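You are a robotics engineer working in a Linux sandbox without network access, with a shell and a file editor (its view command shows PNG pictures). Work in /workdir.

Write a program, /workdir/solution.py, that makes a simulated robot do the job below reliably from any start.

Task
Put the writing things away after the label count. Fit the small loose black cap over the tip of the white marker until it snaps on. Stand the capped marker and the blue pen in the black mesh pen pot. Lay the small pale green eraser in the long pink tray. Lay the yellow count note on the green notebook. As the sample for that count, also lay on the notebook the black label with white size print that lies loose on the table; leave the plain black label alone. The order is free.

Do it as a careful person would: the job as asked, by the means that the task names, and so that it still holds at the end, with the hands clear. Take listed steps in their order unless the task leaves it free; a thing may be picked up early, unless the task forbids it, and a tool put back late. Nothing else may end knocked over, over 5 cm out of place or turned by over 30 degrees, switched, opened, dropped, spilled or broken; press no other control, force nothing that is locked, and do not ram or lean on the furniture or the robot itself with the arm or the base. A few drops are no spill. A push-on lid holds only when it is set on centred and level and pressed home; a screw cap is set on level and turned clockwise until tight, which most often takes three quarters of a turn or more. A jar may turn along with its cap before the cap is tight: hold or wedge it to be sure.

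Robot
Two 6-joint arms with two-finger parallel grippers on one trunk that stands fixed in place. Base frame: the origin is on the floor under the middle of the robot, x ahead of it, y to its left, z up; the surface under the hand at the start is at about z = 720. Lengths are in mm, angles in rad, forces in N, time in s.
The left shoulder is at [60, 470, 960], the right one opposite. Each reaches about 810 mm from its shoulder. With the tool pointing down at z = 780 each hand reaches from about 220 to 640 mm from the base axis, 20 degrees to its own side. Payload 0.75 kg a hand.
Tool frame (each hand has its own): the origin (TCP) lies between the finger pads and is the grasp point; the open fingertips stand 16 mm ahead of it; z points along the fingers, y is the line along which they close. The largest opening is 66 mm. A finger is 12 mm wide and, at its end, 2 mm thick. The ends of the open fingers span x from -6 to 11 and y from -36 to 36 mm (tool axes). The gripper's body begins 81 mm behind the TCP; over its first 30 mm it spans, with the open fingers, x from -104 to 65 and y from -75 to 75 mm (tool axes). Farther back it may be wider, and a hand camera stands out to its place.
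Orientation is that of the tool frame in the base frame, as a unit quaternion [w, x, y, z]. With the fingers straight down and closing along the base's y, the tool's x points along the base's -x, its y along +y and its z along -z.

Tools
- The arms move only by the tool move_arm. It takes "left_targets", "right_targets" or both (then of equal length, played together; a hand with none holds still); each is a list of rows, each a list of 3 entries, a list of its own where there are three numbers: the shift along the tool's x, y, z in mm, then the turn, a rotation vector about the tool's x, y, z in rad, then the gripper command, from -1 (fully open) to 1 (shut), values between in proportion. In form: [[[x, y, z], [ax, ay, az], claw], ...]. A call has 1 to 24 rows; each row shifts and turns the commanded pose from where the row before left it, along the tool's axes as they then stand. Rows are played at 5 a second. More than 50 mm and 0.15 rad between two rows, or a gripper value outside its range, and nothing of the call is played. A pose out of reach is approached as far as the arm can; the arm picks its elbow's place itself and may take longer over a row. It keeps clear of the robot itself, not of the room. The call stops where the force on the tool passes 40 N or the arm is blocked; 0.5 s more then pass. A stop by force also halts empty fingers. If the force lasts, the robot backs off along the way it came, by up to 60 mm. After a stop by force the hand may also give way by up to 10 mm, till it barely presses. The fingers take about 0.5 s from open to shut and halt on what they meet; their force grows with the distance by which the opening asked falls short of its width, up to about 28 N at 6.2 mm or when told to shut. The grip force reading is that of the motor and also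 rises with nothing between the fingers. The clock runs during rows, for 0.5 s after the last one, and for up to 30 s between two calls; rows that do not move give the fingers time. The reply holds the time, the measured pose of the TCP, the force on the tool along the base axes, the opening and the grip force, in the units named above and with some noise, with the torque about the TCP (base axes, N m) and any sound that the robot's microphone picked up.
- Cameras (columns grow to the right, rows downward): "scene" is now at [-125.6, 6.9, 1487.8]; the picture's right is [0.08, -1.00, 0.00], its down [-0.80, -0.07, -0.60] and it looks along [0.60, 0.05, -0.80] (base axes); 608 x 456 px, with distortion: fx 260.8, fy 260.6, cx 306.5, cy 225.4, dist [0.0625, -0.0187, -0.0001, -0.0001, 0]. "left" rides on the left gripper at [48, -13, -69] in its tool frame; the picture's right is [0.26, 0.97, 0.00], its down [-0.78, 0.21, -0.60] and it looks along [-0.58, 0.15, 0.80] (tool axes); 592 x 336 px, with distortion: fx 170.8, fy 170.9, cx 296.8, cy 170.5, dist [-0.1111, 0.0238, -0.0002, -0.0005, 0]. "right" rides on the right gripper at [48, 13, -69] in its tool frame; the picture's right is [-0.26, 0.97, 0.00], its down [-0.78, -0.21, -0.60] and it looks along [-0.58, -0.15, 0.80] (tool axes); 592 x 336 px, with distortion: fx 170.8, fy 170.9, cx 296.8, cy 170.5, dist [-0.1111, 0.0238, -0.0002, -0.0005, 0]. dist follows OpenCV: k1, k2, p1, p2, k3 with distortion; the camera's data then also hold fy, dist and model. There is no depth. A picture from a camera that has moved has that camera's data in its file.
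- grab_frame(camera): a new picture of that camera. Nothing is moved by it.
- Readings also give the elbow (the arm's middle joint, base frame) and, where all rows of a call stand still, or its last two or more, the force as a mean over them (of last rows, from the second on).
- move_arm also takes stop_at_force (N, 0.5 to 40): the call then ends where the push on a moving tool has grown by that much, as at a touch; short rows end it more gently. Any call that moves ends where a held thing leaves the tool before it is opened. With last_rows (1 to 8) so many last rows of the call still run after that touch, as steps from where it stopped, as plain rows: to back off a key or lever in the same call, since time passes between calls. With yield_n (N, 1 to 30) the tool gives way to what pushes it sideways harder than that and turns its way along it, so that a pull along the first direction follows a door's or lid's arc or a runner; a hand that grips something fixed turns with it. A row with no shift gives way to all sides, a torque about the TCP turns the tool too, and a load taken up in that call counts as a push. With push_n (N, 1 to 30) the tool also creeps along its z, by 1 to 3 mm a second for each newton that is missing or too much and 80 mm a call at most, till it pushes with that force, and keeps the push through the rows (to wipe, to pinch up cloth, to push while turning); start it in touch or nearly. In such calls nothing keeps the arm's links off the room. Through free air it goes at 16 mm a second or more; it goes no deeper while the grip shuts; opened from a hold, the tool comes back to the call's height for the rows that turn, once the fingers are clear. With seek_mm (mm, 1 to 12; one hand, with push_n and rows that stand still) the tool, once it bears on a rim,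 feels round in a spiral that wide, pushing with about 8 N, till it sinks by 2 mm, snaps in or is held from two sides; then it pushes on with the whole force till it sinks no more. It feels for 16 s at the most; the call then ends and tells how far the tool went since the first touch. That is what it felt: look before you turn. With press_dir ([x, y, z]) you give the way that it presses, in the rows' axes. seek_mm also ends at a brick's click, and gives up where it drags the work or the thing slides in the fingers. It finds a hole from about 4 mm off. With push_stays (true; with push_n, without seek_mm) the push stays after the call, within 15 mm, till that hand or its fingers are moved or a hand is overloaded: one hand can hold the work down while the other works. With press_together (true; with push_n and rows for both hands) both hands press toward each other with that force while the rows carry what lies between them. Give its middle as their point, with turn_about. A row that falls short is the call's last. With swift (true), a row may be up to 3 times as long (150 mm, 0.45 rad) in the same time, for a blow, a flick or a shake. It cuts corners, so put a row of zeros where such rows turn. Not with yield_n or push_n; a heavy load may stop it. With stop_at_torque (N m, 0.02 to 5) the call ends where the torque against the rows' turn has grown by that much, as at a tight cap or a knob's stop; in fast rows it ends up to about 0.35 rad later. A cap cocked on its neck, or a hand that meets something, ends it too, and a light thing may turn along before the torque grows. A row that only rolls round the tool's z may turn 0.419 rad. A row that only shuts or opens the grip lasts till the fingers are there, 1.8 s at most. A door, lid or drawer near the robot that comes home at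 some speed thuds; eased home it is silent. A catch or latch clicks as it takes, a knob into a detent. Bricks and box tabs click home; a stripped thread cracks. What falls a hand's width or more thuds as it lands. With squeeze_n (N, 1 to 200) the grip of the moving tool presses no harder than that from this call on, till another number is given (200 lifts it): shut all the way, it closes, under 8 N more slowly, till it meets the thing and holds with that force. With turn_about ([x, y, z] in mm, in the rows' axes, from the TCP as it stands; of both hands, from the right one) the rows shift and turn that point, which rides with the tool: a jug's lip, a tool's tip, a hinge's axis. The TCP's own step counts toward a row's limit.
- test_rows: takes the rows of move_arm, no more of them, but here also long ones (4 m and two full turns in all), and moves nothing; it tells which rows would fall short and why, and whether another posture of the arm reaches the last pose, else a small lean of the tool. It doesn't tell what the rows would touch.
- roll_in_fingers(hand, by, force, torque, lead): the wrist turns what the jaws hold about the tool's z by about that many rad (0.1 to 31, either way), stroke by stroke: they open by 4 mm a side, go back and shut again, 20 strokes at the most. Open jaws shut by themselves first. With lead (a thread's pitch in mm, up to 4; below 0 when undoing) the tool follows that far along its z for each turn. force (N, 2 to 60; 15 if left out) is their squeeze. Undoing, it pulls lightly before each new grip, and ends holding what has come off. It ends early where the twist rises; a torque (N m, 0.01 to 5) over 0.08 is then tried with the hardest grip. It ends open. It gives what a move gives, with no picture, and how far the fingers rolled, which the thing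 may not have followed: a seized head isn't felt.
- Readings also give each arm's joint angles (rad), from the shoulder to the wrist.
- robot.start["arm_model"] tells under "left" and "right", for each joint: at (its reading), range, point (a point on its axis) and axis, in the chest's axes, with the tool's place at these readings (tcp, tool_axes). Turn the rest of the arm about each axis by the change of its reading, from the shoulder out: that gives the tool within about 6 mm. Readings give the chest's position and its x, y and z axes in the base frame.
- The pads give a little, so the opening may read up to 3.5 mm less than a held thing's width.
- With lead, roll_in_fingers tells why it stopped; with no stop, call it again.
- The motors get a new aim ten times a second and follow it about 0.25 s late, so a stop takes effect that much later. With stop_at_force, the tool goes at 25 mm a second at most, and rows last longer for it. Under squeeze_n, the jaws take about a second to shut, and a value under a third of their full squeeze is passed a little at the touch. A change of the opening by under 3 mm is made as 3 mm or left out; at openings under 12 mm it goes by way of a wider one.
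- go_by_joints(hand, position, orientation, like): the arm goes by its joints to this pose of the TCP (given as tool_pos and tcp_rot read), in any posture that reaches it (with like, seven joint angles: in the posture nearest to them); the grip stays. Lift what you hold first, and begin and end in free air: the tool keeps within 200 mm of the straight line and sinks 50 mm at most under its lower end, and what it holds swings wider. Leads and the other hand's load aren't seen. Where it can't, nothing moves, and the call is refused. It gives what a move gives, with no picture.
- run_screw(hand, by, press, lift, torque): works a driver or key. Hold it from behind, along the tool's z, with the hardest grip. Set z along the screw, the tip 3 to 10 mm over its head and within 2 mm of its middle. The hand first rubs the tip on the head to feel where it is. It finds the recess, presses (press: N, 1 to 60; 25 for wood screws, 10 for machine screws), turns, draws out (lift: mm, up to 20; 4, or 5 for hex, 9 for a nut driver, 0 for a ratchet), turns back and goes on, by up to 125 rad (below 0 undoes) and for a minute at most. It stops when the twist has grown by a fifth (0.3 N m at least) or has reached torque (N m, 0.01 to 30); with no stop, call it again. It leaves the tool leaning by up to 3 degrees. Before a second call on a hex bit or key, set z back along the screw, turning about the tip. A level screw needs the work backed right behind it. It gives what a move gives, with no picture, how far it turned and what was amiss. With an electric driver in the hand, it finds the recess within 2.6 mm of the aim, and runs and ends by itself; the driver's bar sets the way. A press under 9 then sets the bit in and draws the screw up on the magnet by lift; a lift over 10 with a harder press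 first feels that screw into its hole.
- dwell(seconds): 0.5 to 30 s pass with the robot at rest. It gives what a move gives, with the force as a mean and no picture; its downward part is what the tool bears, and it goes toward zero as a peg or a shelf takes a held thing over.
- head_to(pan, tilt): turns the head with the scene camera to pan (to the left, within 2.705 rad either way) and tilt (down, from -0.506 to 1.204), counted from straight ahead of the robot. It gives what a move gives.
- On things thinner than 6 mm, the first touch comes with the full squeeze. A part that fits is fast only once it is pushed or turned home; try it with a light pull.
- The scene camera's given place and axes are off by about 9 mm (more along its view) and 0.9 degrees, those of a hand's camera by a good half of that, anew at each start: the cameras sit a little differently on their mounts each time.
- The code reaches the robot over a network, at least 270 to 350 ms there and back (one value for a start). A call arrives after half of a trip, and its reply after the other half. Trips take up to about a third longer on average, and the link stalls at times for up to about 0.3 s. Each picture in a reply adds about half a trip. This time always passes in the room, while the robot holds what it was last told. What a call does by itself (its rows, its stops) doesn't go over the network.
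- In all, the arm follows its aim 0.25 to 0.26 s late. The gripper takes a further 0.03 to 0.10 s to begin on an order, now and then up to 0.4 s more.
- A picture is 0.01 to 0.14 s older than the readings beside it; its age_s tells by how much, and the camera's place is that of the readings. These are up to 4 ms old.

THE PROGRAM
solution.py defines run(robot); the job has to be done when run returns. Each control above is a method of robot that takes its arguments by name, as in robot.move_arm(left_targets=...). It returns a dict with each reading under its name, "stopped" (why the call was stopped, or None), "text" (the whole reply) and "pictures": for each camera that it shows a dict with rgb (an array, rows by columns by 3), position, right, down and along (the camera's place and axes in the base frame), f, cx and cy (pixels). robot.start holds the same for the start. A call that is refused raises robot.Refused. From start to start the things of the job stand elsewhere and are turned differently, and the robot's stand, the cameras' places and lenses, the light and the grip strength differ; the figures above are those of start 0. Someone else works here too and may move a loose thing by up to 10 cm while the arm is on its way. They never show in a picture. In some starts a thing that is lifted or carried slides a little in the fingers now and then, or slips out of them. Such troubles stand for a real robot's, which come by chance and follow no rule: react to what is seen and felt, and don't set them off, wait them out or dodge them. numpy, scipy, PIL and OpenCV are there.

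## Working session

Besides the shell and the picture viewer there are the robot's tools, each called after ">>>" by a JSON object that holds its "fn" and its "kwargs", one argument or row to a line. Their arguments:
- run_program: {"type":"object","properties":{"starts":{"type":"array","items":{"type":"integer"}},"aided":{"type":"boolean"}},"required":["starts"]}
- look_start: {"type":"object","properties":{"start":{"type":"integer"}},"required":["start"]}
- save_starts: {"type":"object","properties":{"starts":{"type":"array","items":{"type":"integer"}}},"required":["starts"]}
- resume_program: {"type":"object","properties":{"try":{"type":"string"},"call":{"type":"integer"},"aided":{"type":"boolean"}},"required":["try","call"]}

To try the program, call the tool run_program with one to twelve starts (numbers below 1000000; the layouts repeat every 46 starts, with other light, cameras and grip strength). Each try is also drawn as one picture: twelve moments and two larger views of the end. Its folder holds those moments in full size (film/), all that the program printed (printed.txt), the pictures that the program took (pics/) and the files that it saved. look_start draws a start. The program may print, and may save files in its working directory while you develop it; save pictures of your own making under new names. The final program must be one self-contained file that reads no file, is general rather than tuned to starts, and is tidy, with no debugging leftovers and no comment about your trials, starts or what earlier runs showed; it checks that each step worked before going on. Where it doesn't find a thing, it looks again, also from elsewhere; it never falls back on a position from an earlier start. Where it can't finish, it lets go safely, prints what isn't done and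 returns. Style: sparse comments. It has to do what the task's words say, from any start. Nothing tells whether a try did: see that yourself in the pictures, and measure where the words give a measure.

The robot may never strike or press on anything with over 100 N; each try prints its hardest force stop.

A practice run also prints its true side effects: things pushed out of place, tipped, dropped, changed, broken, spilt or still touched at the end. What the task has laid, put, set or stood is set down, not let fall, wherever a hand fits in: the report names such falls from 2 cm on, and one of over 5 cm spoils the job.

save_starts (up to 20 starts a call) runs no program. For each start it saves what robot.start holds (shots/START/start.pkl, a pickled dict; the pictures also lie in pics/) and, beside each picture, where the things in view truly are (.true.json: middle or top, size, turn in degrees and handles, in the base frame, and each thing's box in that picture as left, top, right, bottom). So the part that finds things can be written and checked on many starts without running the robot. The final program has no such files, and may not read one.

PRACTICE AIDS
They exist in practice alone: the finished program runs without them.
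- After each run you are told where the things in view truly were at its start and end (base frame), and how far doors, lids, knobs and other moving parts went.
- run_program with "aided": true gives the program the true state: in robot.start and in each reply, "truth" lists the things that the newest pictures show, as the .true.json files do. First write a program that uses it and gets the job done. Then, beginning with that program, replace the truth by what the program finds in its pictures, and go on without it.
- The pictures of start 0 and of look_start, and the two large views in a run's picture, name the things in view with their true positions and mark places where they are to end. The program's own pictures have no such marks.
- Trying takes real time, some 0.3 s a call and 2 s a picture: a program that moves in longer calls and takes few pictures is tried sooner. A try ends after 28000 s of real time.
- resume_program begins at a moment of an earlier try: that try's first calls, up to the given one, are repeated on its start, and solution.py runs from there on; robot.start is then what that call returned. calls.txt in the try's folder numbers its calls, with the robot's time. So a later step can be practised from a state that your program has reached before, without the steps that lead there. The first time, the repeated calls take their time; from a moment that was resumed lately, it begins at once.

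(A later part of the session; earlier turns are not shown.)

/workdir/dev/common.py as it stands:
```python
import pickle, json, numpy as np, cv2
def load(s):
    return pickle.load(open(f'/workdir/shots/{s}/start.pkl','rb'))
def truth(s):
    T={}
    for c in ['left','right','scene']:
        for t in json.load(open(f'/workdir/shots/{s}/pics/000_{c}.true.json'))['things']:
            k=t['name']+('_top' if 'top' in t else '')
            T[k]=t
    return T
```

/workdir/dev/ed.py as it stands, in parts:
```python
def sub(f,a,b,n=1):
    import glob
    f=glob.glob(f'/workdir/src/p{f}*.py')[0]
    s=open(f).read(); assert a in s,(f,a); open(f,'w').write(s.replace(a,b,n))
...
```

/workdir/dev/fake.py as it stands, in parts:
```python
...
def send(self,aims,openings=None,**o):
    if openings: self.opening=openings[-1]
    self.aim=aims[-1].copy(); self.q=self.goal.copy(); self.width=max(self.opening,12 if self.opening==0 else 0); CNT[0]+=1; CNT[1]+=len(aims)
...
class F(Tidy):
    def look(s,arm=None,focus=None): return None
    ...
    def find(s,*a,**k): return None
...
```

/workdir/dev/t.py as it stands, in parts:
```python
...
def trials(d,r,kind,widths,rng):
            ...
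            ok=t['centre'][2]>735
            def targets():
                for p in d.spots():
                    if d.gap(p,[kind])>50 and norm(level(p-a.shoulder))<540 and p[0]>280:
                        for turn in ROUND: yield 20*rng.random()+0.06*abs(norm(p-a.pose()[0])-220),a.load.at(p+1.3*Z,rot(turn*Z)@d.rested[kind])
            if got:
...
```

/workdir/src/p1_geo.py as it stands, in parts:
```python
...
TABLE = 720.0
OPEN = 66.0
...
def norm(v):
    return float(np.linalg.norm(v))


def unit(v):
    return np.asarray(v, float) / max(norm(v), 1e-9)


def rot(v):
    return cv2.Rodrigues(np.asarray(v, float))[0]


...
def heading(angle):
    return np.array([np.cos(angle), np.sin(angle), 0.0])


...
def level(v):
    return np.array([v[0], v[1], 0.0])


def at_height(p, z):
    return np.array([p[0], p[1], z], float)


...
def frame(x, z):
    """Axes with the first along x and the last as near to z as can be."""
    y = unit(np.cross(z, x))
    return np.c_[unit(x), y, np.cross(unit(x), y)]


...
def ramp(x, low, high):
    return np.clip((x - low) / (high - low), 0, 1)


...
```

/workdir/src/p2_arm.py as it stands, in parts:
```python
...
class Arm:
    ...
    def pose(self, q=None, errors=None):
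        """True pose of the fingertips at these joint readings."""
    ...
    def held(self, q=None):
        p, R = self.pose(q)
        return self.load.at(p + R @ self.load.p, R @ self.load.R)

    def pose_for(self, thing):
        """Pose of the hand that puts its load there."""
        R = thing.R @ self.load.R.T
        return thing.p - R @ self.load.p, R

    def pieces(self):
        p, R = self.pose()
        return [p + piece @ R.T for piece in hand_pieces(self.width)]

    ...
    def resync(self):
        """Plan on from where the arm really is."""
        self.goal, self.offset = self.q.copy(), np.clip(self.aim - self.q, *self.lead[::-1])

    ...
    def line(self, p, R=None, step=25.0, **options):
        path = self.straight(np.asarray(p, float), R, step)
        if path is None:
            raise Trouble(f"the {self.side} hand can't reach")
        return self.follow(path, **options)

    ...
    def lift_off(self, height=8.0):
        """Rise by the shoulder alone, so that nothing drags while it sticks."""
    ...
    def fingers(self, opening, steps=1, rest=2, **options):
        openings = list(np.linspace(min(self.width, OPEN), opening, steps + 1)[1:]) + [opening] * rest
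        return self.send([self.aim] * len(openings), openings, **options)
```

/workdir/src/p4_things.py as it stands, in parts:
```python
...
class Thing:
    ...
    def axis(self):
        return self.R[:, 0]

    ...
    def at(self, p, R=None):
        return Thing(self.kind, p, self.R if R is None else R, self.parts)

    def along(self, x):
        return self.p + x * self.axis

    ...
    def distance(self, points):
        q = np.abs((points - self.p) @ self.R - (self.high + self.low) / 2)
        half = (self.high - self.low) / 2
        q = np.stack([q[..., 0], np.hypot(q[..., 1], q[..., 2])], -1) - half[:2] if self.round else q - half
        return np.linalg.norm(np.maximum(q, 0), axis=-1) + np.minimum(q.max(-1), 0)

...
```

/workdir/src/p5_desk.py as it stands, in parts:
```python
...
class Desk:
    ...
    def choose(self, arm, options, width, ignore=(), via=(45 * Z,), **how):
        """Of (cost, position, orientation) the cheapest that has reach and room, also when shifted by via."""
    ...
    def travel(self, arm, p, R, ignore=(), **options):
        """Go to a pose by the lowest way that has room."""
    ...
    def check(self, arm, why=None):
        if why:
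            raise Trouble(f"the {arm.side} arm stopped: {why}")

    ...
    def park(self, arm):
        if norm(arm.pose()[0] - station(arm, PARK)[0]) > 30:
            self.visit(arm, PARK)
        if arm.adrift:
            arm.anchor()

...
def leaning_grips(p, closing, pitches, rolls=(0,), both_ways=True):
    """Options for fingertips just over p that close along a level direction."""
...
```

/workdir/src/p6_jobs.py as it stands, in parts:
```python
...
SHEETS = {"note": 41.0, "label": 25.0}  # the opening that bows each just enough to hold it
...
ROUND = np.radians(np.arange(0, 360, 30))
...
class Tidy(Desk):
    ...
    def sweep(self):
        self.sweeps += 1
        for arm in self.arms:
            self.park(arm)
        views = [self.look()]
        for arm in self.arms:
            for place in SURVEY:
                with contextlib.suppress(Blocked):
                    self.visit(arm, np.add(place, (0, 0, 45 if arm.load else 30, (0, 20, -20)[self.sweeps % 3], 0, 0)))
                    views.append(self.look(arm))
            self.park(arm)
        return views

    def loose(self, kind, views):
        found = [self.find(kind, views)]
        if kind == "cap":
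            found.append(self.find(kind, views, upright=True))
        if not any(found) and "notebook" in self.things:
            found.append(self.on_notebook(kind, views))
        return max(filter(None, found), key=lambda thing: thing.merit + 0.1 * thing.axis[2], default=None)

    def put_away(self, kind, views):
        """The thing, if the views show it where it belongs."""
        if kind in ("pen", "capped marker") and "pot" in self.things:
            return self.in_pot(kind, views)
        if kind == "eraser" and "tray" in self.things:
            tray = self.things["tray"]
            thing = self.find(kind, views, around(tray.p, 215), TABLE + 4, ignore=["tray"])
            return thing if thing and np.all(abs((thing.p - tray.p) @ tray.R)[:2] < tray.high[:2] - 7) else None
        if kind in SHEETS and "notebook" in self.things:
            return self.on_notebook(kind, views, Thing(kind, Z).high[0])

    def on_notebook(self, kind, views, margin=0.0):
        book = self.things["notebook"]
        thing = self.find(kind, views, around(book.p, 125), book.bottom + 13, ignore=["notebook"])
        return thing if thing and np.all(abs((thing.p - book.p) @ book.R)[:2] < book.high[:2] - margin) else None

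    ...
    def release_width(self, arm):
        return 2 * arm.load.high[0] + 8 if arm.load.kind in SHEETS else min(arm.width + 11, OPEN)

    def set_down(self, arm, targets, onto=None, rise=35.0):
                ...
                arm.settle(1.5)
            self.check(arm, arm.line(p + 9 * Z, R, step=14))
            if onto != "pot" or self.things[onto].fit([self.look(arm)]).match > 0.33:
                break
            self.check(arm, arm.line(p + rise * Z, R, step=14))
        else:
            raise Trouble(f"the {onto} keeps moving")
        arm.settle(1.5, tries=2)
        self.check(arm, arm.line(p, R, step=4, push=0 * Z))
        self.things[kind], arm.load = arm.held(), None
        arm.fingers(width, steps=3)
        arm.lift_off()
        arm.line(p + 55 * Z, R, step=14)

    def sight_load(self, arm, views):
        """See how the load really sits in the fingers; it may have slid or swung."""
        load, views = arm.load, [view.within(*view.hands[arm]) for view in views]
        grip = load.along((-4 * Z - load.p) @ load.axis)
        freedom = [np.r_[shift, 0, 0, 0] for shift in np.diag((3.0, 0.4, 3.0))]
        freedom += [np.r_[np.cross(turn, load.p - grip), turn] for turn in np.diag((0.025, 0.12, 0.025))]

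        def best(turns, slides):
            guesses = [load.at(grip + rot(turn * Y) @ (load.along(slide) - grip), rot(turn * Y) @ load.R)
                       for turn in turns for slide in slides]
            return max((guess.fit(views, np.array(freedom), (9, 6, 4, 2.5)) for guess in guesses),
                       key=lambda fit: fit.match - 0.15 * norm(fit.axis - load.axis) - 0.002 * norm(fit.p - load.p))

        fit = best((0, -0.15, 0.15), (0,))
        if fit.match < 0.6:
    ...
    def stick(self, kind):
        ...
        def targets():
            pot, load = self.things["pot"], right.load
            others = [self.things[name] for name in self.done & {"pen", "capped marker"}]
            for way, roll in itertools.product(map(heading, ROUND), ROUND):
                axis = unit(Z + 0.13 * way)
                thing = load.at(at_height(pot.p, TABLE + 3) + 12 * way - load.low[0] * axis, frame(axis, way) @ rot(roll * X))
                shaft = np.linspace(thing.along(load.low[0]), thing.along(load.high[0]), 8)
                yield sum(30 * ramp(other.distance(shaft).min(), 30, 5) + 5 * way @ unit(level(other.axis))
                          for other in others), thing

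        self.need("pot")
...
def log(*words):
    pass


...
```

```bash
cd /workdir; cat /tmp/pen.py; cat dev/last.py; cat dev/full.py; cat dev/trace.py; cat dev/mk.py; cat dev/off.py; python3 - <<'E'
import json
d=json.load(open('shots/0/pics/000_scene.true.json'))
print(json.dumps(d)[:3500])
E
```

```text
import pickle,sys,re,numpy as np
np.set_printoptions(precision=0,suppress=True)
for s in sys.argv[1:]:
    run=f'runs/025_start{s}'; D=pickle.load(open(f'{run}/log.pkl','rb'))['log']; txt=open(f'{run}/dbg.txt').read()
    for kind,name in(('capped marker','marker pen'),('pen','pen')):
        k=int(re.findall(r'\[(\d+)\|\d+\] confirm '+kind,txt)[-1]); out=[]
        for i in range(k-8,k+1):
            n,kw,rep=D[i]; T={t['name']:t for t in rep.get('truth') or [] if 'centre' in t}
            if name in T and 'pen pot' in T: out.append(f"{np.array(T[name]['centre'])-T['pen pot']['centre']+[0,0,49]}w{rep.get('right_grip_width',0):.0f}")
        print(s,kind[:3],*out)
import pickle,sys,numpy as np
np.set_printoptions(precision=0,suppress=True)
for run in sys.argv[1:]:
    D=pickle.load(open(f'{run}/log.pkl','rb')); T={}
    for n,kw,rep in D['log']:
        for t in rep.get('truth') or []:
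            if 'centre' in t: T[t['name']]=t
    tr=T['long pink tray']; a=np.radians(tr['yaw']); e=np.array(T['eraser']['centre'])-tr['centre']
    print(run,'eraser in tray frame',np.array([e[0]*np.cos(a)+e[1]*np.sin(a),-e[0]*np.sin(a)+e[1]*np.cos(a),e[2]]),'tilts',[T[k].get('tilt') for k in('eraser','pen','marker pen','pen pot')],'tops',T['count note']['top_z'],T['lone size label']['top_z'],'cap-marker',np.linalg.norm(np.array(T['marker cap']['centre'])-T['marker pen']['centre']).round(1))
#TRACE
run0=run
def run(robot):
    ROB[0]=robot=Rec(robot)
    try: run0(robot)
    finally: robot.dump()
_cal=calibrate
def calibrate(arms,views):
    r=_cal(arms,views); log('calib',r)
    pickle.dump({**{a.side:(a.errors,a.mount) for a in arms},'scene':(views[0].p,views[0].R)},open('cal.pkl','wb')); return r
LOG=open('dbg.txt','w'); ROB=[None]; DEPTH=[0]
def log(*w):
    r=ROB[0]; print(f'[{len(r.log)}|{r.log[-1][2].get("time",0) if r.log else 0:.0f}]'+' '*DEPTH[0],*[np.round(x,2) if isinstance(x,(float,tuple,np.ndarray)) else x for x in w],file=LOG,flush=True)
def desc(t):
    if t is None: return 'None'
    s=f'{t.kind} {t.p} yaw {np.degrees(bearing(t.axis)):.0f} up {np.degrees(np.arcsin(np.clip(t.axis[2],-1,1))):.0f} m {t.match:.2f}'
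    n=NAMES.get(t.kind.split()[-1]); T=ROB[0].truth
    return s+(f' true {T[n]["centre"]}' if n in T else '')
def wrap(cls,name,pre=None,post=None):
    f=getattr(cls,name)
    def g(s,*a,**k):
        if pre: pre(s,*a,**k)
        DEPTH[0]+=1
        try: r=f(s,*a,**k)
        except Exception as e:
            if pre: log('!!',name,type(e).__name__,e)
            raise
        finally: DEPTH[0]-=1
        if post: post(s,r,*a,**k)
        return r
    setattr(cls,name,g)
def lean(a): return f'{a.side} p {a.pose()[0]} lean {np.degrees(np.arccos(min(1,-a.pose()[1][2,2]))):.0f} w {a.width} g {a.grip} F {a.force}'
wrap(Tidy,'take_stock',lambda s,*a,**k:log('take_stock'),lambda s,r,*a,**k:[log('  ',desc(t),'DONE'*(n in s.done)) for n,t in s.things.items()])
wrap(Tidy,'refind',None,lambda s,r,kind,*a,**k:log('refind',r,desc(s.things[kind])))
wrap(Tidy,'pick',lambda s,a,k,*x:log('pick',a.side,k),lambda s,r,a,*x:log('picked',lean(a)))
wrap(Tidy,'lower',None,lambda s,r,a,p,*x:log('lowered',lean(a),'miss',a.pose()[0]-p))
wrap(Tidy,'set_down',lambda s,a,*x,**k:log('set_down',a.side,a.load.kind),lambda s,r,a,*x,**k:log('set',lean(a)))
wrap(Tidy,'sight_load',None,lambda s,r,a,*x,**k:log('sight',a.side,r,'in hand',a.load.p,np.round(a.load.axis,3).tolist(),desc(a.held())))
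wrap(Tidy,'holding',None,lambda s,r,a:log('holding',a.side,r,a.width))
wrap(Tidy,'confirm',lambda s,k,a:log('confirm',k),lambda s,r,k,a:log('confirmed',desc(s.things[k])))
for n in('slide','meet','hand_over','push_cap_home','recover','withdraw'):
    wrap(Tidy,n,lambda s,*a,n=n,**k:log(n))
wrap(Arm,'send',None,lambda s,r,*a,**k:[log('STOP',s.side,r)] if r else [log('heard',l) for l in s.reply['text'].split('\n') if 'heard' in l])
import sys,glob,pickle,base64,os
# mk.py [test file] [calibration runs...]
s=''.join(open(f).read() for f in sorted(glob.glob('/workdir/src/p*.py')))
if len(sys.argv)>1:
    s+=open('/workdir/dev/dbg.py').read()
    C=[]
    for r in sys.argv[2:]:
        C.append((pickle.load(open(f'/workdir/runs/{r}/log.pkl','rb'))['start']['left_tool_pos'],pickle.load(open(f'/workdir/dev/{r}.cal','rb'))))
    s+=f"import base64\nCALS=pickle.loads(base64.b64decode({base64.b64encode(pickle.dumps(C))!r}))\n"
    s+=open(sys.argv[1]).read().replace('#TRACE',open('/workdir/dev/trace.py').read())
open('/workdir/solution.py','w').write(s.rstrip()+'\n')
import sys,pickle,time,importlib; sys.path.insert(0,'/workdir/dev')
import glob,os
src=''.join(open(f).read() for f in sorted(glob.glob('/workdir/src/p*.py')))
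exec(compile(src,'src','exec'))
np.set_printoptions(precision=1,suppress=True,linewidth=200)
class Replay:
    def __init__(s,run):
        D=pickle.load(open(f'/workdir/runs/{run}/log.pkl','rb')); s.start=D['start']; s.log=D['log']; s.truth={}
        for rep in [s.start]+[l[2] for l in s.log]:
            for t in rep.get('truth') or []: s.truth.setdefault(t['name']+('_top' if 'top' in t else ''),t)
    def grab_frame(s,camera): return s.cur
    def views(s,arms):
        out=[]
        for n,kw,rep in s.log:
            if n=='grab_frame':
                s.cur=rep; c=kw['camera']
                out.append(View(rep['pictures'][c]) if c=='scene' else arms[c].look())
            elif 'left_tool_pos' in rep:
                for a in arms.values(): a.take(rep)
        return out
def lm_err(v,T):
    out=[]
    for n,z in(('lone size label',720.7),('tape tag',721),('stray blank label',720.7)):
        if n not in T: continue
        p=np.mean(T[n]['own_corners'],0) if 'own_corners' in T[n] else np.array(T[n]['centre'])
        if (v.p[2]-720)/norm(p-v.p)<0.55: continue
        G=grid(p[0]-25,p[0]+25,p[1]-25,p[1]+25,.5,z)
        if not v.sees(G).all(): continue
        o=v.sample(G).astype(float); d=np.linalg.norm(o-np.median(o.reshape(-1,3),0),axis=-1); b=(d>0.5*np.percentile(d,97)).astype(np.uint8)
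        n_,lab,st,ce=cv2.connectedComponentsWithStats(b); i=1+np.argmax(st[1:,4])
        mo=cv2.moments(cv2.convexHull(np.argwhere(lab==i).astype(np.int32)))
        if 200<mo['m00']/4<600: out.append((n[:4],np.array([mo['m10'],mo['m01']])/mo['m00']*.5-25))
    return out
def calibrated(run,cal=None):
    r=Replay(run); A={s:Arm(r,s) for s in('left','right')}
    c=pickle.load(open(f'/workdir/dev/{cal or run}.cal','rb'))
    for s,a in A.items(): a.errors,a.mount=c[s]
    V=r.views(A)
    if not cal: V[0].p,V[0].R=c['scene']
    return r,A,V
RUNS=[f'005_start{s}' for s in(0,1,4,9,11,16)]
def gauge(V,T): return np.r_[np.median([e for v in V[1:] for n,e in lm_err(v,T)],0),0]
def overlay(v,things,size=380,pad=14):
    uv=np.vstack([v.project(np.vstack(t.pieces())) for t in things]); c=(uv.min(0)+uv.max(0))/2; h=(uv.max(0)-uv.min(0)).max()/2+pad; s=size/2/h
    M=np.array([[s,0,size/2-s*c[0]],[0,s,size/2-s*c[1]]]); im=cv2.warpAffine(v.rgb[...,::-1],M,(size,size),flags=cv2.INTER_CUBIC)
    for t in things:
        for col,l,here,n in t.outline(v):
            for p in here: cv2.circle(im,tuple(np.int32((M@np.r_[p,1])*8)),8,(0,255,0) if t.kind!='notebook' else (0,0,255),-1,shift=3)
    cv2.putText(im,' '.join(f'{t.kind} {t.match:.2f}' for t in things),(2,12),0,.45,(0,255,255))
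    return im
def sheet(ims,cols,name='a'):
    ims=list(ims)+[np.zeros_like(ims[0])]*(-len(ims)%cols)
    cv2.imwrite(f'/workdir/dev/v/{name}.png',np.vstack([np.hstack(ims[i:i+cols]) for i in range(0,len(ims),cols)]))
def RV(run):
    """desk and views by call number (1-based, as in dbg.txt) of a full run"""
    r=Replay(run); d=Tidy(r); c=pickle.load(open(f'/workdir/runs/{run}/cal.pkl','rb')); V={}
    for a in d.arms: a.errors,a.mount=c[a.side]
    d.head=c['scene']; A={a.side:a for a in d.arms}; T={}
    for i,(n,kw,rep) in enumerate(r.log):
        for t in rep.get('truth') or []: T={**T,t['name']+('_top' if 'top' in t else ''):t}
        if n=='grab_frame':
            r.cur=rep; V[i+1]=v=d.look(A.get(kw['camera'])); v.T=T; v.cam=kw['camera']; v.poses={a.side:a.pose() for a in d.arms}
        elif 'left_tool_pos' in rep:
            for a in d.arms: a.take(rep)
    if c["scene"]: d.measure([v for i,v in V.items() if i<=38])
    return d,V
def full(v,things=(),s=1.0,tag=''):
    im=v.rgb[...,::-1].copy(); im[v.clear==0]=im[v.clear==0]//2+np.uint8([0,0,50])
    im=cv2.resize(im,None,fx=s,fy=s,interpolation=cv2.INTER_CUBIC)
    for t in things:
        for col,l,here,n in t.outline(v):
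            for p in here: cv2.circle(im,tuple(np.int32(np.clip((p+.5)*s-.5,-9999,9999)*8)),8,(0,255,0),-1,shift=3)
    cv2.putText(im,tag+' '+' '.join(f'{t.kind} {t.match:.2f}' for t in things),(2,12),0,.45,(0,255,255))
    out=np.zeros((int(336*s),int(592*s),3),np.uint8); h,w=min(im.shape[0],out.shape[0]),min(im.shape[1],out.shape[1]); out[:h,:w]=im[:h,:w]
    return out
def thing(k,p,yaw=0,up=False):
    m=resting(k,upright=up or k=='pot'); return m.at(at_height(p,p[2] if len(p)>2 else m.p[2]),rot(np.radians(yaw)*Z)@m.R)
def crop(v,things=(),box=(230,10,390,200),s=2,tag=''):
    c=v.clear; v.clear=np.ones_like(c); im=full(v,things,s,''); v.clear=c
    im=im[box[1]*s:box[3]*s,box[0]*s:box[2]*s].copy(); cv2.putText(im,tag,(2,12),0,.45,(0,255,255)); return im
{"time_s": 0.0, "things": [{"name": "marker pen", "centre": [464.0, -51.0, 727.0], "size": [14.0, 14.0, 129.0], "yaw": -90.0, "tilt": 90, "foot_top_z": [718.0, 735.0], "box": [337, 207, 341, 237]}, {"name": "pen pot", "top": [447.0, -298.0, 724.0], "size": [55.0, 55.0], "yaw": 97.0}, {"name": "pen", "centre": [323.0, 41.0, 725.0], "size": [142.0, 12.0, 10.0], "yaw": -172.0, "tilt": 0, "foot_top_z": [720.0, 730.0], "box": [308, 235, 313, 272]}, {"name": "eraser", "centre": [372.0, -435.0, 723.0], "size": [24.0, 10.0, 7.0], "yaw": 3.0, "tilt": 0, "foot_top_z": [720.0, 727.0], "box": [455, 250, 460, 256]}, {"name": "pen tray", "top": [531.0, -348.0, 724.0], "size": [412.0, 35.0], "yaw": 89.0}, {"name": "count note", "centre": [500.0, -40.0, 720.0], "corners": [[529.0, -53.0, 721.0], [515.0, -12.0, 721.0], [471.0, -27.0, 721.0], [486.0, -68.0, 720.0]], "top_z": 721.0, "own_corners": [[471.0, -27.0, 721.0], [486.0, -68.0, 720.0], [529.0, -53.0, 721.0], [515.0, -12.0, 721.0]], "lies_open": 1.0, "box": [329, 209, 344, 220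]}, {"name": "notebook", "centre": [412.0, 297.0, 726.0], "size": [155.0, 210.0, 13.0], "yaw": 27.0, "tilt": 0, "foot_top_z": [720.0, 733.0], "box": [206, 201, 275, 252]}, {"name": "lone size label", "centre": [460.0, -150.0, 721.0], "corners": [[474.0, -152.0, 721.0], [469.0, -139.0, 721.0], [446.0, -148.0, 721.0], [451.0, -161.0, 721.0]], "top_z": 721.0, "own_corners": [[446.0, -148.0, 721.0], [451.0, -161.0, 721.0], [474.0, -152.0, 721.0], [469.0, -139.0, 721.0]], "lies_open": 1.0, "box": [364, 222, 370, 228]}, {"name": "pen pot", "centre": [447.0, -298.0, 769.0], "size": [80.0, 80.0, 98.0], "yaw": 97.0, "tilt": 0, "foot_top_z": [720.0, 818.0], "box": [398, 204, 434, 241]}, {"name": "marker cap", "centre": [339.0, -180.0, 736.0], "size": [14.0, 16.0, 33.0], "yaw": -90.0, "tilt": 0, "foot_top_z": [720.0, 753.0], "box": [375, 248, 381, 256]}, {"name": "long pink tray", "centre": [531.0, -348.0, 725.0], "size": [420.0, 43.0, 11.0], "yaw": 89.0, "tilt": 0, "foot_top_z": [720.0, 731.0], "box": [363, 203, 485, 223]}, {"name": "xxxl size label", "centre": [592.0, 82.0, 728.0], "corners": [[598.0, 70.0, 733.0], [598.0, 94.0, 730.0], [586.0, 93.0, 725.0], [585.0, 70.0, 726.0]], "top_z": 733.0, "own_corners": [[598.0, 94.0, 730.0], [586.0, 93.0, 725.0], [585.0, 70.0, 726.0], [598.0, 70.0, 733.0]], "lies_open": 1.0, "box": [303, 190, 309, 194]}, {"name": "tape tag", "centre": [583.0, -140.0, 721.0], "size": [20.0, 26.0, 0.0], "yaw": -72.0, "tilt": 0, "foot_top_z": [721.0, 721.0], "box": [360, 197, 366, 202]}, {"name": "square number 8 tub", "centre": [650.0, 106.0, 756.0], "size": [159.0, 159.0, 72.0], "yaw": -90.0, "tilt": 0, "foot_top_z": [720.0, 792.0], "box": [283, 166, 318, 195]}, {"name": "filled mailing bag", "centre": [620.0, -513.0, 765.0], "corners": [[659.0, -633.0, 770.0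], [638.0, -359.0, 791.0], [589.0, -384.0, 756.0], [588.0, -637.0, 737.0]], "top_z": 821.0, "box": [424, 174, 513, 210]}]}
```

```bash
cd /workdir; cat src/p3_calib.py; cat dev/fake.py
```

```text
# ---------------------------------------------------------------- calibration

def finger_edges(width):
    """Straight silhouette edges of the fingers, in the fingertip frame."""
    for side in (-1, 1):
        def back(b):
            return np.array([-5.1 - 0.33 * b, side * (width / 2 + 0.09 * b), -b])

        def front(b):
            return np.array([5.1 + 0.21 * b, side * (width / 2 + 0.44 + 0.42 * b), -b])
        yield np.linspace(back(2), back(40), 16), -side
        yield np.linspace([-3.5, side * width / 2, 0], [3.5, side * width / 2, 0], 8), side
        yield np.linspace(front(4), front(24), 12), side


def fit_mount(arm, views):
    """Find where the camera sits relative to the fingertips, from their outline."""
    image = np.mean([v.rgb[..., 0].astype(np.float32) - 0.5 * v.rgb[..., 2] for v in views], 0)
    image = cv2.GaussianBlur(image, (0, 0), 0.7)
    lens = View(arm.robot.start["pictures"][arm.side])
    p0, R0 = arm.given_mount[0] - TIP, arm.given_mount[1]
    edges = list(finger_edges(np.mean([v.width for v in views])))

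    def outline(x):
        lens.p, lens.R = p0 + x[:3], rot(x[3:]) @ R0
        points, normals = [], []
        for edge, side in edges:
            uv = lens.project(edge)
            t = np.gradient(uv, axis=0)
            points.append(uv)
            normals.append(side * np.c_[t[:, 1], -t[:, 0]] / np.linalg.norm(t, axis=1)[:, None])
        return np.vstack(points), np.vstack(normals)

    def brightness(uv):
        return map_coordinates(image, [uv[..., 1], uv[..., 0]], order=1)

    def contrast(x):
        uv, n = outline(np.r_[x, 0, 0, 0])
        return np.sum(brightness(uv + 3 * n) - brightness(uv - 3 * n))

    x = np.r_[max(itertools.product(np.arange(-12, 13, 2), np.arange(-12, 13, 2), np.arange(-21, 22, 3)),
                  key=contrast), 0.0, 0.0, 0.0]
    for reach in (5, 3, 2):
        uv, n = outline(x)
        probe = uv[:, None] + np.arange(-reach, reach + 0.1, 0.1)[None, :, None] * n[:, None]
        rise = brightness(probe + 0.6 * n[:, None]) - brightness(probe - 0.6 * n[:, None])
        seen = probe[np.arange(len(uv)), rise.argmax(1)]

        def misfit(x):
            uv, n = outline(x)
            return np.r_[((uv - seen) * n).sum(1), x[3:] / 0.012]
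        x = least_squares(misfit, x, loss="cauchy", f_scale=reach / 4).x
    arm.mount = p0 + x[:3], rot(x[3:]) @ R0


def table_texture(view, points, step):
    """Band-passed top view of the table, and where it can be trusted."""
    rgb = view.sample(points)
    smooth = cv2.GaussianBlur(rgb, (0, 0), 1).astype(np.float32)
    wood = woody(smooth)
    ok = view.sees(points) & (view.p[2] - TABLE > 0.42 * np.linalg.norm(points - view.p, axis=-1))
    if step < 2.5:
        wood |= smooth[..., 1] > 2 * smooth[..., 2] + 40
        raised = (smooth[..., 2] > smooth[..., 0] + 15) | (smooth.min(-1) > 1.3 * np.median(smooth[wood & ok][:, 0]))
        raised = grow(shrink(raised, 2 / step), 14 / step)
        ok &= shrink(grow(wood & ok, 9 / step), 12 / step) & ~raised
    weight = ok.astype(np.float32)
    log = np.log(rgb.astype(np.float32) + 15) * weight[..., None]

    def blurred(sigma):
        return cv2.GaussianBlur(log, (0, 0), sigma) / (cv2.GaussianBlur(weight, (0, 0), sigma)[..., None] + 1e-4)
    if step < 2:
        return (blurred(0.9) - blurred(4))[..., :2].mean(-1) * weight, ok, wood
    return (blurred(0.9) - blurred(8)) * weight[..., None], ok, wood


def match_views(views, step, half, reach, least):
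    """Pairs of rays that see the same patch of the table."""
    points = grid(130, 680, -540, 420, step)
    maps = [table_texture(v, points, step) for v in views]
    size = (2 * half + 1,) * 2
    usable = [(cv2.blur(ok.astype(np.float32), size) > 0.97) & (cv2.blur(wood.astype(np.float32), size) > 0.4)
              & (step > 2 or hasattr(v, "arm")) for v, (_, ok, wood) in zip(views, maps)]
    rng, pairs, m = np.random.default_rng(0), [], half + reach
    for a, b in itertools.product(range(m, points.shape[0] - m, half), range(m, points.shape[1] - m, half)):
        seen = list(rng.permutation([k for k, u in enumerate(usable) if u[a, b]]))
        for i, j in zip(seen, seen[1:] + seen[:1]):
            patch = maps[i][0][a - half:a + half + 1, b - half:b + half + 1]
            if i == j or (step > 2.5 and patch.std() < 0.08):
                continue
            s = cv2.matchTemplate(maps[j][0][a - m:a + m + 1, b - m:b + m + 1], patch, cv2.TM_CCOEFF_NORMED)
            _, top, _, (v, u) = cv2.minMaxLoc(s)
            if top < least or not (0 < u < 2 * reach and 0 < v < 2 * reach):
                continue
            s = s[u - 1:u + 2, v - 1:v + 2].astype(float)
            mixed = (s[2, 0] + s[0, 2] - s[2, 2] - s[0, 0]) / 4
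            curve = np.array([[2 * top - s[2, 1] - s[0, 1], mixed], [mixed, 2 * top - s[1, 2] - s[1, 0]]])
            sharp, axes = np.linalg.eigh(curve)
            if sharp[0] > 1e-4:
                fine = np.clip(np.linalg.solve(curve, [(s[2, 1] - s[0, 1]) / 2, (s[1, 2] - s[1, 0]) / 2]), -1, 1)
                there = points[a, b] + step * np.r_[fine + [u - reach, v - reach], 0]
                weight = (axes * np.sqrt(sharp / (1.02 - top))) @ axes.T / step * (1 if step > 2 else 3)
                pairs.append((i, j, (points[a, b] - views[i].p) @ views[i].R,
                              (there - views[j].p) @ views[j].R, weight))
    return [np.array(column) for column in zip(*pairs)]


def table_hits(p, R, rays):
    """Where camera rays meet the table, and how that changes with the camera's pose."""
    d = np.einsum("nij,nj->ni", R, rays)
    v = d * ((TABLE - p[:, 2]) / d[:, 2])[:, None]
    change = np.concatenate([np.tile(np.eye(3), (len(v), 1, 1)),
                             np.stack([np.cross(axis, v) for axis in np.eye(3)], -1)], -1)
    return (p + v)[:, :2], change[:, :2] - (d[:, :2] / d[:, 2:])[:, :, None] * change[:, 2:]


def calibrate(arms, views):
    """Fit both arms' errors and the head camera's pose so that all pictures of the table agree."""
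    n, k = len(views), len(Arm.SPREAD)
    fixed = [(v.p, v.R) for v in views]
    own = [[0.35] * 3 + [0.0012] * 3 if hasattr(v, "arm") else [9.0] * 3 + [0.015] * 3 for v in views]
    spread = np.r_[Arm.SPREAD, Arm.SPREAD, np.ravel(own)]
    x = np.r_[arms[0].errors, arms[1].errors, np.zeros(6 * n)]

    def place():
        chain = np.zeros((6 * n, len(x)))
        chain[:, 2 * k:] = np.eye(6 * n)
        for i, view in enumerate(views):
            p, R = fixed[i]
            if hasattr(view, "arm"):
                first = k * arms.index(view.arm)
                p, R = view.arm.camera(view.q, x[first:first + k])
                for j in range(k):
                    p1, R1 = view.arm.camera(view.q, x[first:first + k] + 1e-4 * np.eye(k)[j])
                    chain[6 * i:6 * i + 6, first + j] = np.r_[p1 - p, cv2.Rodrigues(R1 @ R.T)[0].ravel()] / 1e-4
            shift = x[2 * k + 6 * i:2 * k + 6 * i + 6]
            view.p, view.R = p + shift[:3], rot(shift[3:]) @ R
        return chain

    place()
    for stage in ((3, 10, 16, 0.6), (3, 10, 7, 0.6), (2.1, 10, 5, 0.6), (1.3, 13, 5, 0.5), (1.1, 14, 3, 0.5)):
        pairs = match_views(views, *stage)
        if not pairs or len(pairs[0]) < 40:
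            raise Trouble("too little of the table was seen")
        i, j, ray_i, ray_j, weight = pairs
        for _ in range(12):
            chain = place()
            p, R = np.array([v.p for v in views]), np.array([v.R for v in views])
            (hit_i, d_i), (hit_j, d_j) = table_hits(p[i], R[i], ray_i), table_hits(p[j], R[j], ray_j)
            r = np.einsum("nab,nb->na", weight, hit_i - hit_j)
            size = np.linalg.norm(r, axis=1)
            scale = max(1.0, 1.5 * np.median(size))
            w = 1 / np.sqrt(scale ** 2 + size ** 2)
            J = np.zeros((len(i), 2, n, 6))
            J[np.arange(len(i)), :, i], J[np.arange(len(i)), :, j] = weight @ d_i, -weight @ d_j
            for m in (i, j):  # lowering the cameras must not pass for a better fit
                J[np.arange(len(i)), :, m, 2] -= r / (p[i, 2] + p[j, 2] - 2 * TABLE)[:, None]
            J = (J * w[:, None, None, None]).reshape(-1, 6 * n)
            x = x - np.linalg.solve(chain.T @ (J.T @ J) @ chain + np.diag(spread ** -2.0),
                                    chain.T @ (J.T @ (r * w[:, None]).ravel()) + x / spread ** 2)
        place()
    arms[0].errors, arms[1].errors = x[:k], x[k:2 * k]
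    return float(np.median(size)), len(size)


"""planning-only dry run on the saved layouts with a perfect robot"""
from off import *
from common import load,truth
import traceback
NAMES={'marker':'marker pen','pen':'pen','cap':'marker cap','pot':'pen pot','eraser':'eraser','note':'count note','label':'lone size label','notebook':'notebook','tray':'long pink tray'}
class FR:
    class Refused(Exception): pass
    def __init__(s,n): s.start=load(n)
def send(self,aims,openings=None,**o):
    if openings: self.opening=openings[-1]
    self.aim=aims[-1].copy(); self.q=self.goal.copy(); self.width=max(self.opening,12 if self.opening==0 else 0); CNT[0]+=1; CNT[1]+=len(aims)
CNT=[0,0]
Arm.send=send; Arm.take0=Arm.take
Arm.settle=lambda *a,**k:True
Arm.lift_off=lambda *a,**k:None
Arm.anchor=lambda *a,**k:None
def _fit(s,*a,**k):
    s.match=1; return s
Thing.fit=_fit
Arm.FRICTION=np.zeros((2,6)).tolist()
class F(Tidy):
    def look(s,arm=None,focus=None): return None
    def refind(s,*a,**k): return 0
    def holding(s,a): return True
    def find(s,*a,**k): return None
    def touch_down(s,*a): pass
    def between_fingers(s,*a): return True
    def approach(s,*a,**k): s.printed=True; return Tidy.approach(s,*a,**k)
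    def sight_load(s,*a,**k): return 1
    def confirm(s,k,a): s.done.add(k); s.ev.append(k[:4]+'!')
    def take_stock(s,v=None): pass
    def survey(s): pass
    def press_together(s,f,n): s.right.snapped=True
    def slide(s,k): Tidy.slide(s,k); s.ev.append('slide')
    def lay_down(s,a,b=None): Tidy.lay_down(s,a,b); s.ev.append('lay-'+a.side[0])
    def grasp(s,a,k,p,R):
        t=s.things[k]; gap=s.clearance(a,PICK_WIDTH[k],[k])(p,R)
        s.ev.append(f'{a.side[0]}:{k[:4]}(p{np.degrees(np.arcsin(R[2,0])):.0f} r{np.degrees(np.arcsin(R[2,1])):.0f} s{0 if t.upright else np.degrees(np.arcsin(np.clip(R[:,1]@t.axis,-1,1))):.0f} g{gap:.0f})')
        return Tidy.grasp(s,a,k,p,R)
def setup(n,moved=None):
    T=truth(n); r=FR(n); d=F(r); d.ev=[]; d.printed=True
    for a in d.arms: a.take=lambda r:None; a.q=a.goal=a.aim=a.solve(*station(a,PARK))
    ref=None
    for k,off in(('count note',(0,0)),('lone size label',(40,110)),('marker pen',(36,11)),('marker cap',(161,140)),('tape tag',(-83,100))):
        if k in T: ref=np.array(T[k]['centre'][:2])+off; break
    for k,off in(('count note',(0,0)),('lone size label',(40,110)),('marker pen',(36,11)),('marker cap',(161,140))):
        T.setdefault(k,{'centre':[*(ref-off),720],**({'yaw':-90} if 'marker' in k else {})})
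    T.setdefault('long pink tray',{'centre':[ref[0]+26,ref[1]-295,725],'yaw':-90})
    T.setdefault('pen pot',{'centre':{1:[291,-198,0],5:[330,-260,0],15:[340,-300,0]}.get(n),'yaw':0})
    for k,nm in NAMES.items():
        if nm not in T: print('   missing',nm); continue
        t=T[nm]; m=resting(k,upright=k in('cap','pot'))
        d.things[k]=m.at(at_height(t['centre'],m.p[2]),rot(np.radians(t.get('yaw',20)+{'marker':90,'pen':180}.get(k,0))*Z)@m.R)
    d.near=ref[0]-270; d.back=d.near+325; d.end=500; d.fence(ref[1]-180)
    return d
if __name__=='__main__':
    for n in map(int,sys.argv[1:]):
        d=setup(n); t=time.time(); CNT[:]=0,0
        try: d.work()
        except Exception as e: traceback.print_exc(limit=-3)
        print(n,*d.ev,'LEFT' if d.left_to_do() else '',*d.left_to_do(),CNT,round(time.time()-t),flush=True)
```

```bash
cd /workdir; python3 /tmp/pen.py 53 54 57 58 59 62 67 75; python3 - <<'E'
import pickle,numpy as np
for s in (53,54,57,58,59,62,67,75):
    D=pickle.load(open(f'runs/025_start{s}/log.pkl','rb')); T={}
    for n,kw,rep in D['log']:
        for t in rep.get('truth') or []:
            if 'centre' in t: T[t['name']]=t
    for k in ('pen','marker pen','marker cap'):
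        t=T[k]; print(s,k,np.array(t['centre'])-T['pen pot']['centre']+[0,0,49],t.get('tilt'),t['foot_top_z'],{a:b for a,b in t.items() if a not in('name','centre','tilt','foot_top_z','box','size')})
E
```

```text
53 cap [19. -2. 77.]w12 [19. -2. 77.]w0 [20. -3. 74.]w12 [24.  0. 73.]w12 [26.  1. 69.]w12 [20.  1. 68.]w24 [20.  1. 68.]w24 [20.  1. 68.]w24 [20.  1. 68.]w0
53 pen [-20.   1. 181.]w9 [-21.  -1.  89.]w9 [-21.  -1.  88.]w0 [-19.   0.  85.]w9 [-17.   1.  75.]w9 [-23.  -9.  74.]w20 [-23.  -9.  74.]w20 [-23.  -9.  74.]w20 [-23.  -9.  74.]w0
54 cap [ 19.   1. 168.]w13 [22. -1. 74.]w13 [22. -2. 73.]w0 [19.  0. 73.]w13 [19.  0. 68.]w13 [23. -1. 68.]w24 [23. -1. 68.]w24 [23. -1. 68.]w24 [23. -1. 68.]w0
54 pen [-19.  -2.  85.]w11 [-19.  -2.  85.]w0 [-23.  -2.  82.]w11 [-22.  -2.  81.]w11 [-21.  -2.  74.]w11 [-21. -14.  73.]w22 [-21. -14.  73.]w22 [-21. -14.  73.]w22 [-21. -14.  73.]w0
57 cap [ 25.   0. 168.]w12 [26.  0. 73.]w12 [25.  0. 72.]w0 [22.  0. 71.]w12 [24.  3. 68.]w12 [-13.   2.  65.]w24 [-13.   2.  65.]w24 [-13.   2.  65.]w24 [-13.   2.  65.]w0
57 pen [  4. -24. 190.]w9 [  7. -22.  96.]w9 [  7. -22.  96.]w0 [  3. -24.  93.]w9 [  3. -23.  85.]w9 [ 7.  3. 62.]w20 [ 7.  3. 62.]w20 [ 7.  3. 62.]w20 [ 7.  3. 62.]w0
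58 cap [22.  3. 73.]w12 [22.  3. 73.]w0 [22. -1. 72.]w12 [22. -1. 68.]w12 [24.  0. 69.]w23 [24. -1. 69.]w23 [24. -4. 69.]w23 [24. -4. 69.]w23 [24. -4. 69.]w0
58 pen [-22.   0. 177.]w11 [-21.   2.  83.]w11 [-21.   2.  83.]w0 [-23.  -1.  82.]w11 [-22.   1.  74.]w11 [-24.   4.  73.]w23 [-24.   4.  73.]w23 [-24.   4.  73.]w23 [-24.   4.  73.]w0
59 cap [ 21.  -2. 174.]w13 [ 23.  -2. 171.]w13 [24. -1. 79.]w13 [24. -1. 79.]w0 [25. -1. 69.]w13 [25.  0. 69.]w24 [25.  0. 69.]w24 [25.  0. 69.]w24 [25.  0. 69.]w0
59 pen [-18.  -1. 230.]w0 [-22.   4. 185.]w9 [-22.   1.  91.]w9 [-22.   1.  91.]w0 [-21.   2.  81.]w9 [-24.  -3.  74.]w21 [ 6. -2. 62.]w21 [ 6. -2. 62.]w21 [ 6. -2. 62.]w0
62 cap [  1.  22. 176.]w13 [ 1. 25. 82.]w13 [ 0. 24. 82.]w0 [ 0. 20. 79.]w13 [ 1. 20. 71.]w13 [ 2. 23. 68.]w23 [ 2. 23. 68.]w23 [ 2. 23. 68.]w23 [ 2. 23. 68.]w0
62 pen [ -8. -22. 173.]w9 [ -6. -23.  79.]w9 [ -6. -23.  79.]w0 [ -7. -23.  78.]w9 [ -5. -21.  74.]w9 [ -3. -24.  73.]w20 [ 7. -2. 62.]w20 [ 6. -2. 62.]w20 [ 6. -2. 62.]w0
67 cap [ 22.   5. 220.]w0 [ 23.  -2. 177.]w12 [21. -3. 83.]w12 [21. -3. 83.]w0 [21. -3. 73.]w12 [24. -3. 69.]w23 [24. -3. 69.]w23 [24. -3. 69.]w23 [24. -3. 69.]w0
67 pen [-15. -11. 181.]w11 [-14. -11.  87.]w11 [-14. -11.  87.]w0 [-16. -11.  83.]w11 [-17. -10.  76.]w11 [-21. -13.  74.]w22 [-21. -13.  74.]w22 [-21. -13.  74.]w22 [-21. -13.  74.]w0
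75 cap [ 20.  -2. 213.]w0 [ 18.   0. 172.]w13 [19.  0. 77.]w13 [18.  0. 76.]w0 [18.  1. 69.]w13 [23.  0. 68.]w24 [23.  0. 68.]w24 [23.  0. 68.]w24 [23.  0. 68.]w0
75 pen [-18.   0.  86.]w10 [-18.   0.  86.]w0 [-22.  -2.  84.]w10 [-23.  -2.  84.]w10 [-21.   0.  76.]w10 [-25.  -7.  74.]w22 [-25.  -7.  74.]w22 [-25.  -7.  74.]w22 [-25.  -7.  74.]w0
53 pen [-23.  -9.  74.] 87 [723.0, 865.0] {'yaw': 35.0}
53 marker pen [20.  1. 68.] 0 [724.0, 853.0] {'yaw': -29.0}
53 marker cap [ 21.   0. 125.] 0 [828.0, 861.0] {'yaw': 42.0}
54 pen [-21. -14.  73.] 76 [723.0, 863.0] {'yaw': 49.0}
54 marker pen [23. -1. 68.] 12 [724.0, 853.0] {'yaw': 168.0}
54 marker cap [ 34.  -3. 124.] 12 [826.0, 862.0] {'yaw': -93.0}
57 pen [ 7.  3. 62.] 74 [719.0, 845.0] {'yaw': -115.0}
57 marker pen [-13.   2.  65.] 25 [723.0, 847.0] {'yaw': -15.0}
57 marker cap [-36.   2. 117.] 25 [818.0, 856.0] {'yaw': 110.0}
58 pen [-24.   4.  73.] 76 [722.0, 863.0] {'yaw': -15.0}
58 marker pen [24. -4. 69.] 10 [724.0, 854.0] {'yaw': 107.0}
58 marker cap [ 32.  -6. 125.] 10 [827.0, 863.0] {'yaw': -131.0}
59 pen [ 6. -2. 62.] 71 [719.0, 845.0] {'yaw': 147.0}
59 marker pen [25.  3. 69.] 8 [724.0, 854.0] {'yaw': -75.0}
59 marker cap [ 34.   5. 125.] 8 [827.0, 862.0] {'yaw': 41.0}
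62 pen [ 6. -2. 62.] 72 [719.0, 845.0] {'yaw': -166.0}
62 marker pen [ 2. 23. 68.] 12 [724.0, 853.0] {'yaw': 73.0}
62 marker cap [  3.  36. 124.] 12 [825.0, 862.0] {'yaw': 151.0}
67 pen [-21. -13.  74.] 96 [723.0, 865.0] {'yaw': 32.0}
67 marker pen [24. -3. 69.] 9 [724.0, 854.0] {'yaw': -105.0}
67 marker cap [ 33.  -2. 124.] 9 [827.0, 862.0] {'yaw': 174.0}
75 pen [-25.  -7.  74.] 92 [723.0, 865.0] {'yaw': 25.0}
75 marker pen [23.  0. 68.] 12 [724.0, 853.0] {'yaw': 15.0}
75 marker cap [ 33.   0. 124.] 12 [826.0, 862.0] {'yaw': -73.0}
```

```bash
cd /workdir; cp -r src /tmp/src_025; cat dev/ed.py; cat > /tmp/e1.py <<'E'
import sys; sys.path.insert(0,'/workdir/dev')
from ed import *
sub(6,'''            self.park(arm)
        return views

    def loose(self, kind, views):
        found = [self.find(kind, views)]
        if kind == "cap":
            found.append(self.find(kind, views, upright=True))
        if not any(found) and "notebook" in self.things:
            found.append(self.on_notebook(kind, views))
        return max(filter(None, found), key=lambda thing: thing.merit + 0.1 * thing.axis[2], default=None)
''','''            self.park(arm)
        for kind in sorted(self.done):
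            if not self.put_away(kind, views):
                views += self.peek(self.things[kind])
        return views

    def peek(self, thing):
        """A close picture of a thing, if a free hand can get over it."""
        over = at_height(thing.p, np.vstack(thing.pieces())[:, 2].max() + 50)
        options = [pose for yaw in ROUND for pose in leaning_grips(over, heading(yaw), (0, 15, 30, -15, -30))]
        for arm in sorted(self.arms, key=lambda arm: norm(over - arm.shoulder)):
            with contextlib.suppress(Blocked):
                if not arm.load:
                    self.travel(arm, *self.choose(arm, options, arm.width, via=[Z]))
                    view = self.look(arm)
                    self.park(arm)
                    return [view]
        return []

    def loose(self, kind, views):
        found = [self.find(kind, views)]
        if kind == "cap":
            found.append(self.find(kind, views, upright=True))
        if not any(found) and "notebook" in self.things:
            thing = self.on_notebook(kind, views)
            found.append(thing if thing and thing.merit > 0.9 else None)  # the cover's print can pass for a thing
        return max(filter(None, found), key=lambda thing: thing.merit + 0.1 * thing.axis[2], default=None)
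''')
sub(6,'''        return 2 * arm.load.high[0] + 8 if arm.load.kind in SHEETS else min(arm.width + 11, OPEN)
''','''        if arm.load.kind in SHEETS:
            return 2 * arm.load.high[0] + 8
        return min(arm.width + (20 if abs(arm.load.axis[2]) > 0.9 else 11), OPEN)
''')
sub(6,'''        self.check(arm, arm.line(p, R, step=4, push=0 * Z))
        self.things[kind], arm.load = arm.held(), None
        arm.fingers(width, steps=3)
        arm.lift_off()
        arm.line(p + 55 * Z, R, step=14)
''','''        self.check(arm, arm.line(p, R, step=4, push=0 * Z))
        if onto == "pot":
            self.feel_floor(arm, p, R)
        self.things[kind], arm.load = arm.held(), None
        arm.fingers(width, steps=3)
        arm.lift_off()
        arm.line(p + 55 * Z, R, step=14)

    def feel_floor(self, arm, p, R):
        """Go on along the fingers till the load stands, then take the push off it."""
        aims, start = [arm.aim], arm.pose()[0]
        for depth in range(3, 22, 3):
            self.check(arm, arm.line(p + depth * R[:, 2], R, push=0 * Z))
            aims.append(arm.aim)
            log("floor", depth, (arm.pose()[0] - start) @ R[:, 2])
            if (arm.pose()[0] - start) @ R[:, 2] < depth - 4:
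                break
        arm.send(aims[-2:-1] * 2)
        arm.resync()
''')
sub(6,'''                axis = unit(Z + 0.13 * way)
                thing = load.at(at_height(pot.p, TABLE + 3) + 12 * way - load.low[0] * axis, frame(axis, way) @ rot(roll * X))
                shaft = np.linspace(thing.along(load.low[0]), thing.along(load.high[0]), 8)
                yield sum(30 * ramp(other.distance(shaft).min(), 30, 5) + 5 * way @ unit(level(other.axis))
                          for other in others), thing
''','''                foot, axis = at_height(pot.p, TABLE + 3) + (16 - load.high[1]) * way, unit(Z + 0.2 * way)
                thing = load.at(foot - load.low[0] * axis, frame(axis, way) @ rot(roll * X))
                shaft = np.linspace(foot, thing.along(load.high[0]), 8)
                crowding = sum(30 * ramp(other.distance(shaft).min(), 30, 5) + 5 * way @ unit(level(other.axis))
                               for other in others)
                yield crowding + 2 * abs(right.pose_for(thing)[1][:, 1] @ way), thing
''')
sub(6,'''        def targets():
            pot, load = self.things["pot"], right.load
''','''        def targets():
            """Poses in which it leans on the rim already."""
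            pot, load = self.things["pot"], right.load
''')
E
python3 /tmp/e1.py; cd dev; sed -i 's/    def touch_down(s,\*a): pass/    def touch_down(s,*a): pass\n    def feel_floor(s,*a): pass/; s/def lay_down(s,a,b=None): Tidy.lay_down(s,a,b)/def lay_down(s,a,b=None,**k): Tidy.lay_down(s,a,b,**k)/' fake.py
(OMP_NUM_THREADS=1 python3 fake.py $(seq 0 19) > f0.txt 2>&1 &  OMP_NUM_THREADS=1 python3 fake.py $(seq 20 39) > f1.txt 2>&1; wait); grep -c . f0.txt f1.txt; grep -n "LEFT\|Error\|:.* hand\|no way" f0.txt f1.txt | cut -c1-200
```

```text
def sub(f,a,b,n=1):
    import glob
    f=glob.glob(f'/workdir/src/p{f}*.py')[0]
    s=open(f).read(); assert a in s,(f,a); open(f,'w').write(s.replace(a,b,n))
def cut(f,a,b,new):
    """replace from the start of a up to the start of b"""
    import glob
    f=glob.glob(f'/workdir/src/p{f}*.py')[0]
    s=open(f).read(); i=s.index(a); j=s.index(b,i+1); open(f,'w').write(s[:i]+new+s[j:])
f0.txt:24
f1.txt:22
f0.txt:5:label: there is no way to slide the label
f0.txt:10:label: there is no way to slide the label
f0.txt:19:label: there is no way to slide the label
f0.txt:21:label: there is no way to slide the label
f1.txt:2:label: there is no way to slide the label
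f1.txt:9:label: there is no way to slide the label
```

```bash
cd /workdir; python3 dev/mk.py dev/full.py; python3 -m py_compile solution.py
```

```text
(no output)
```

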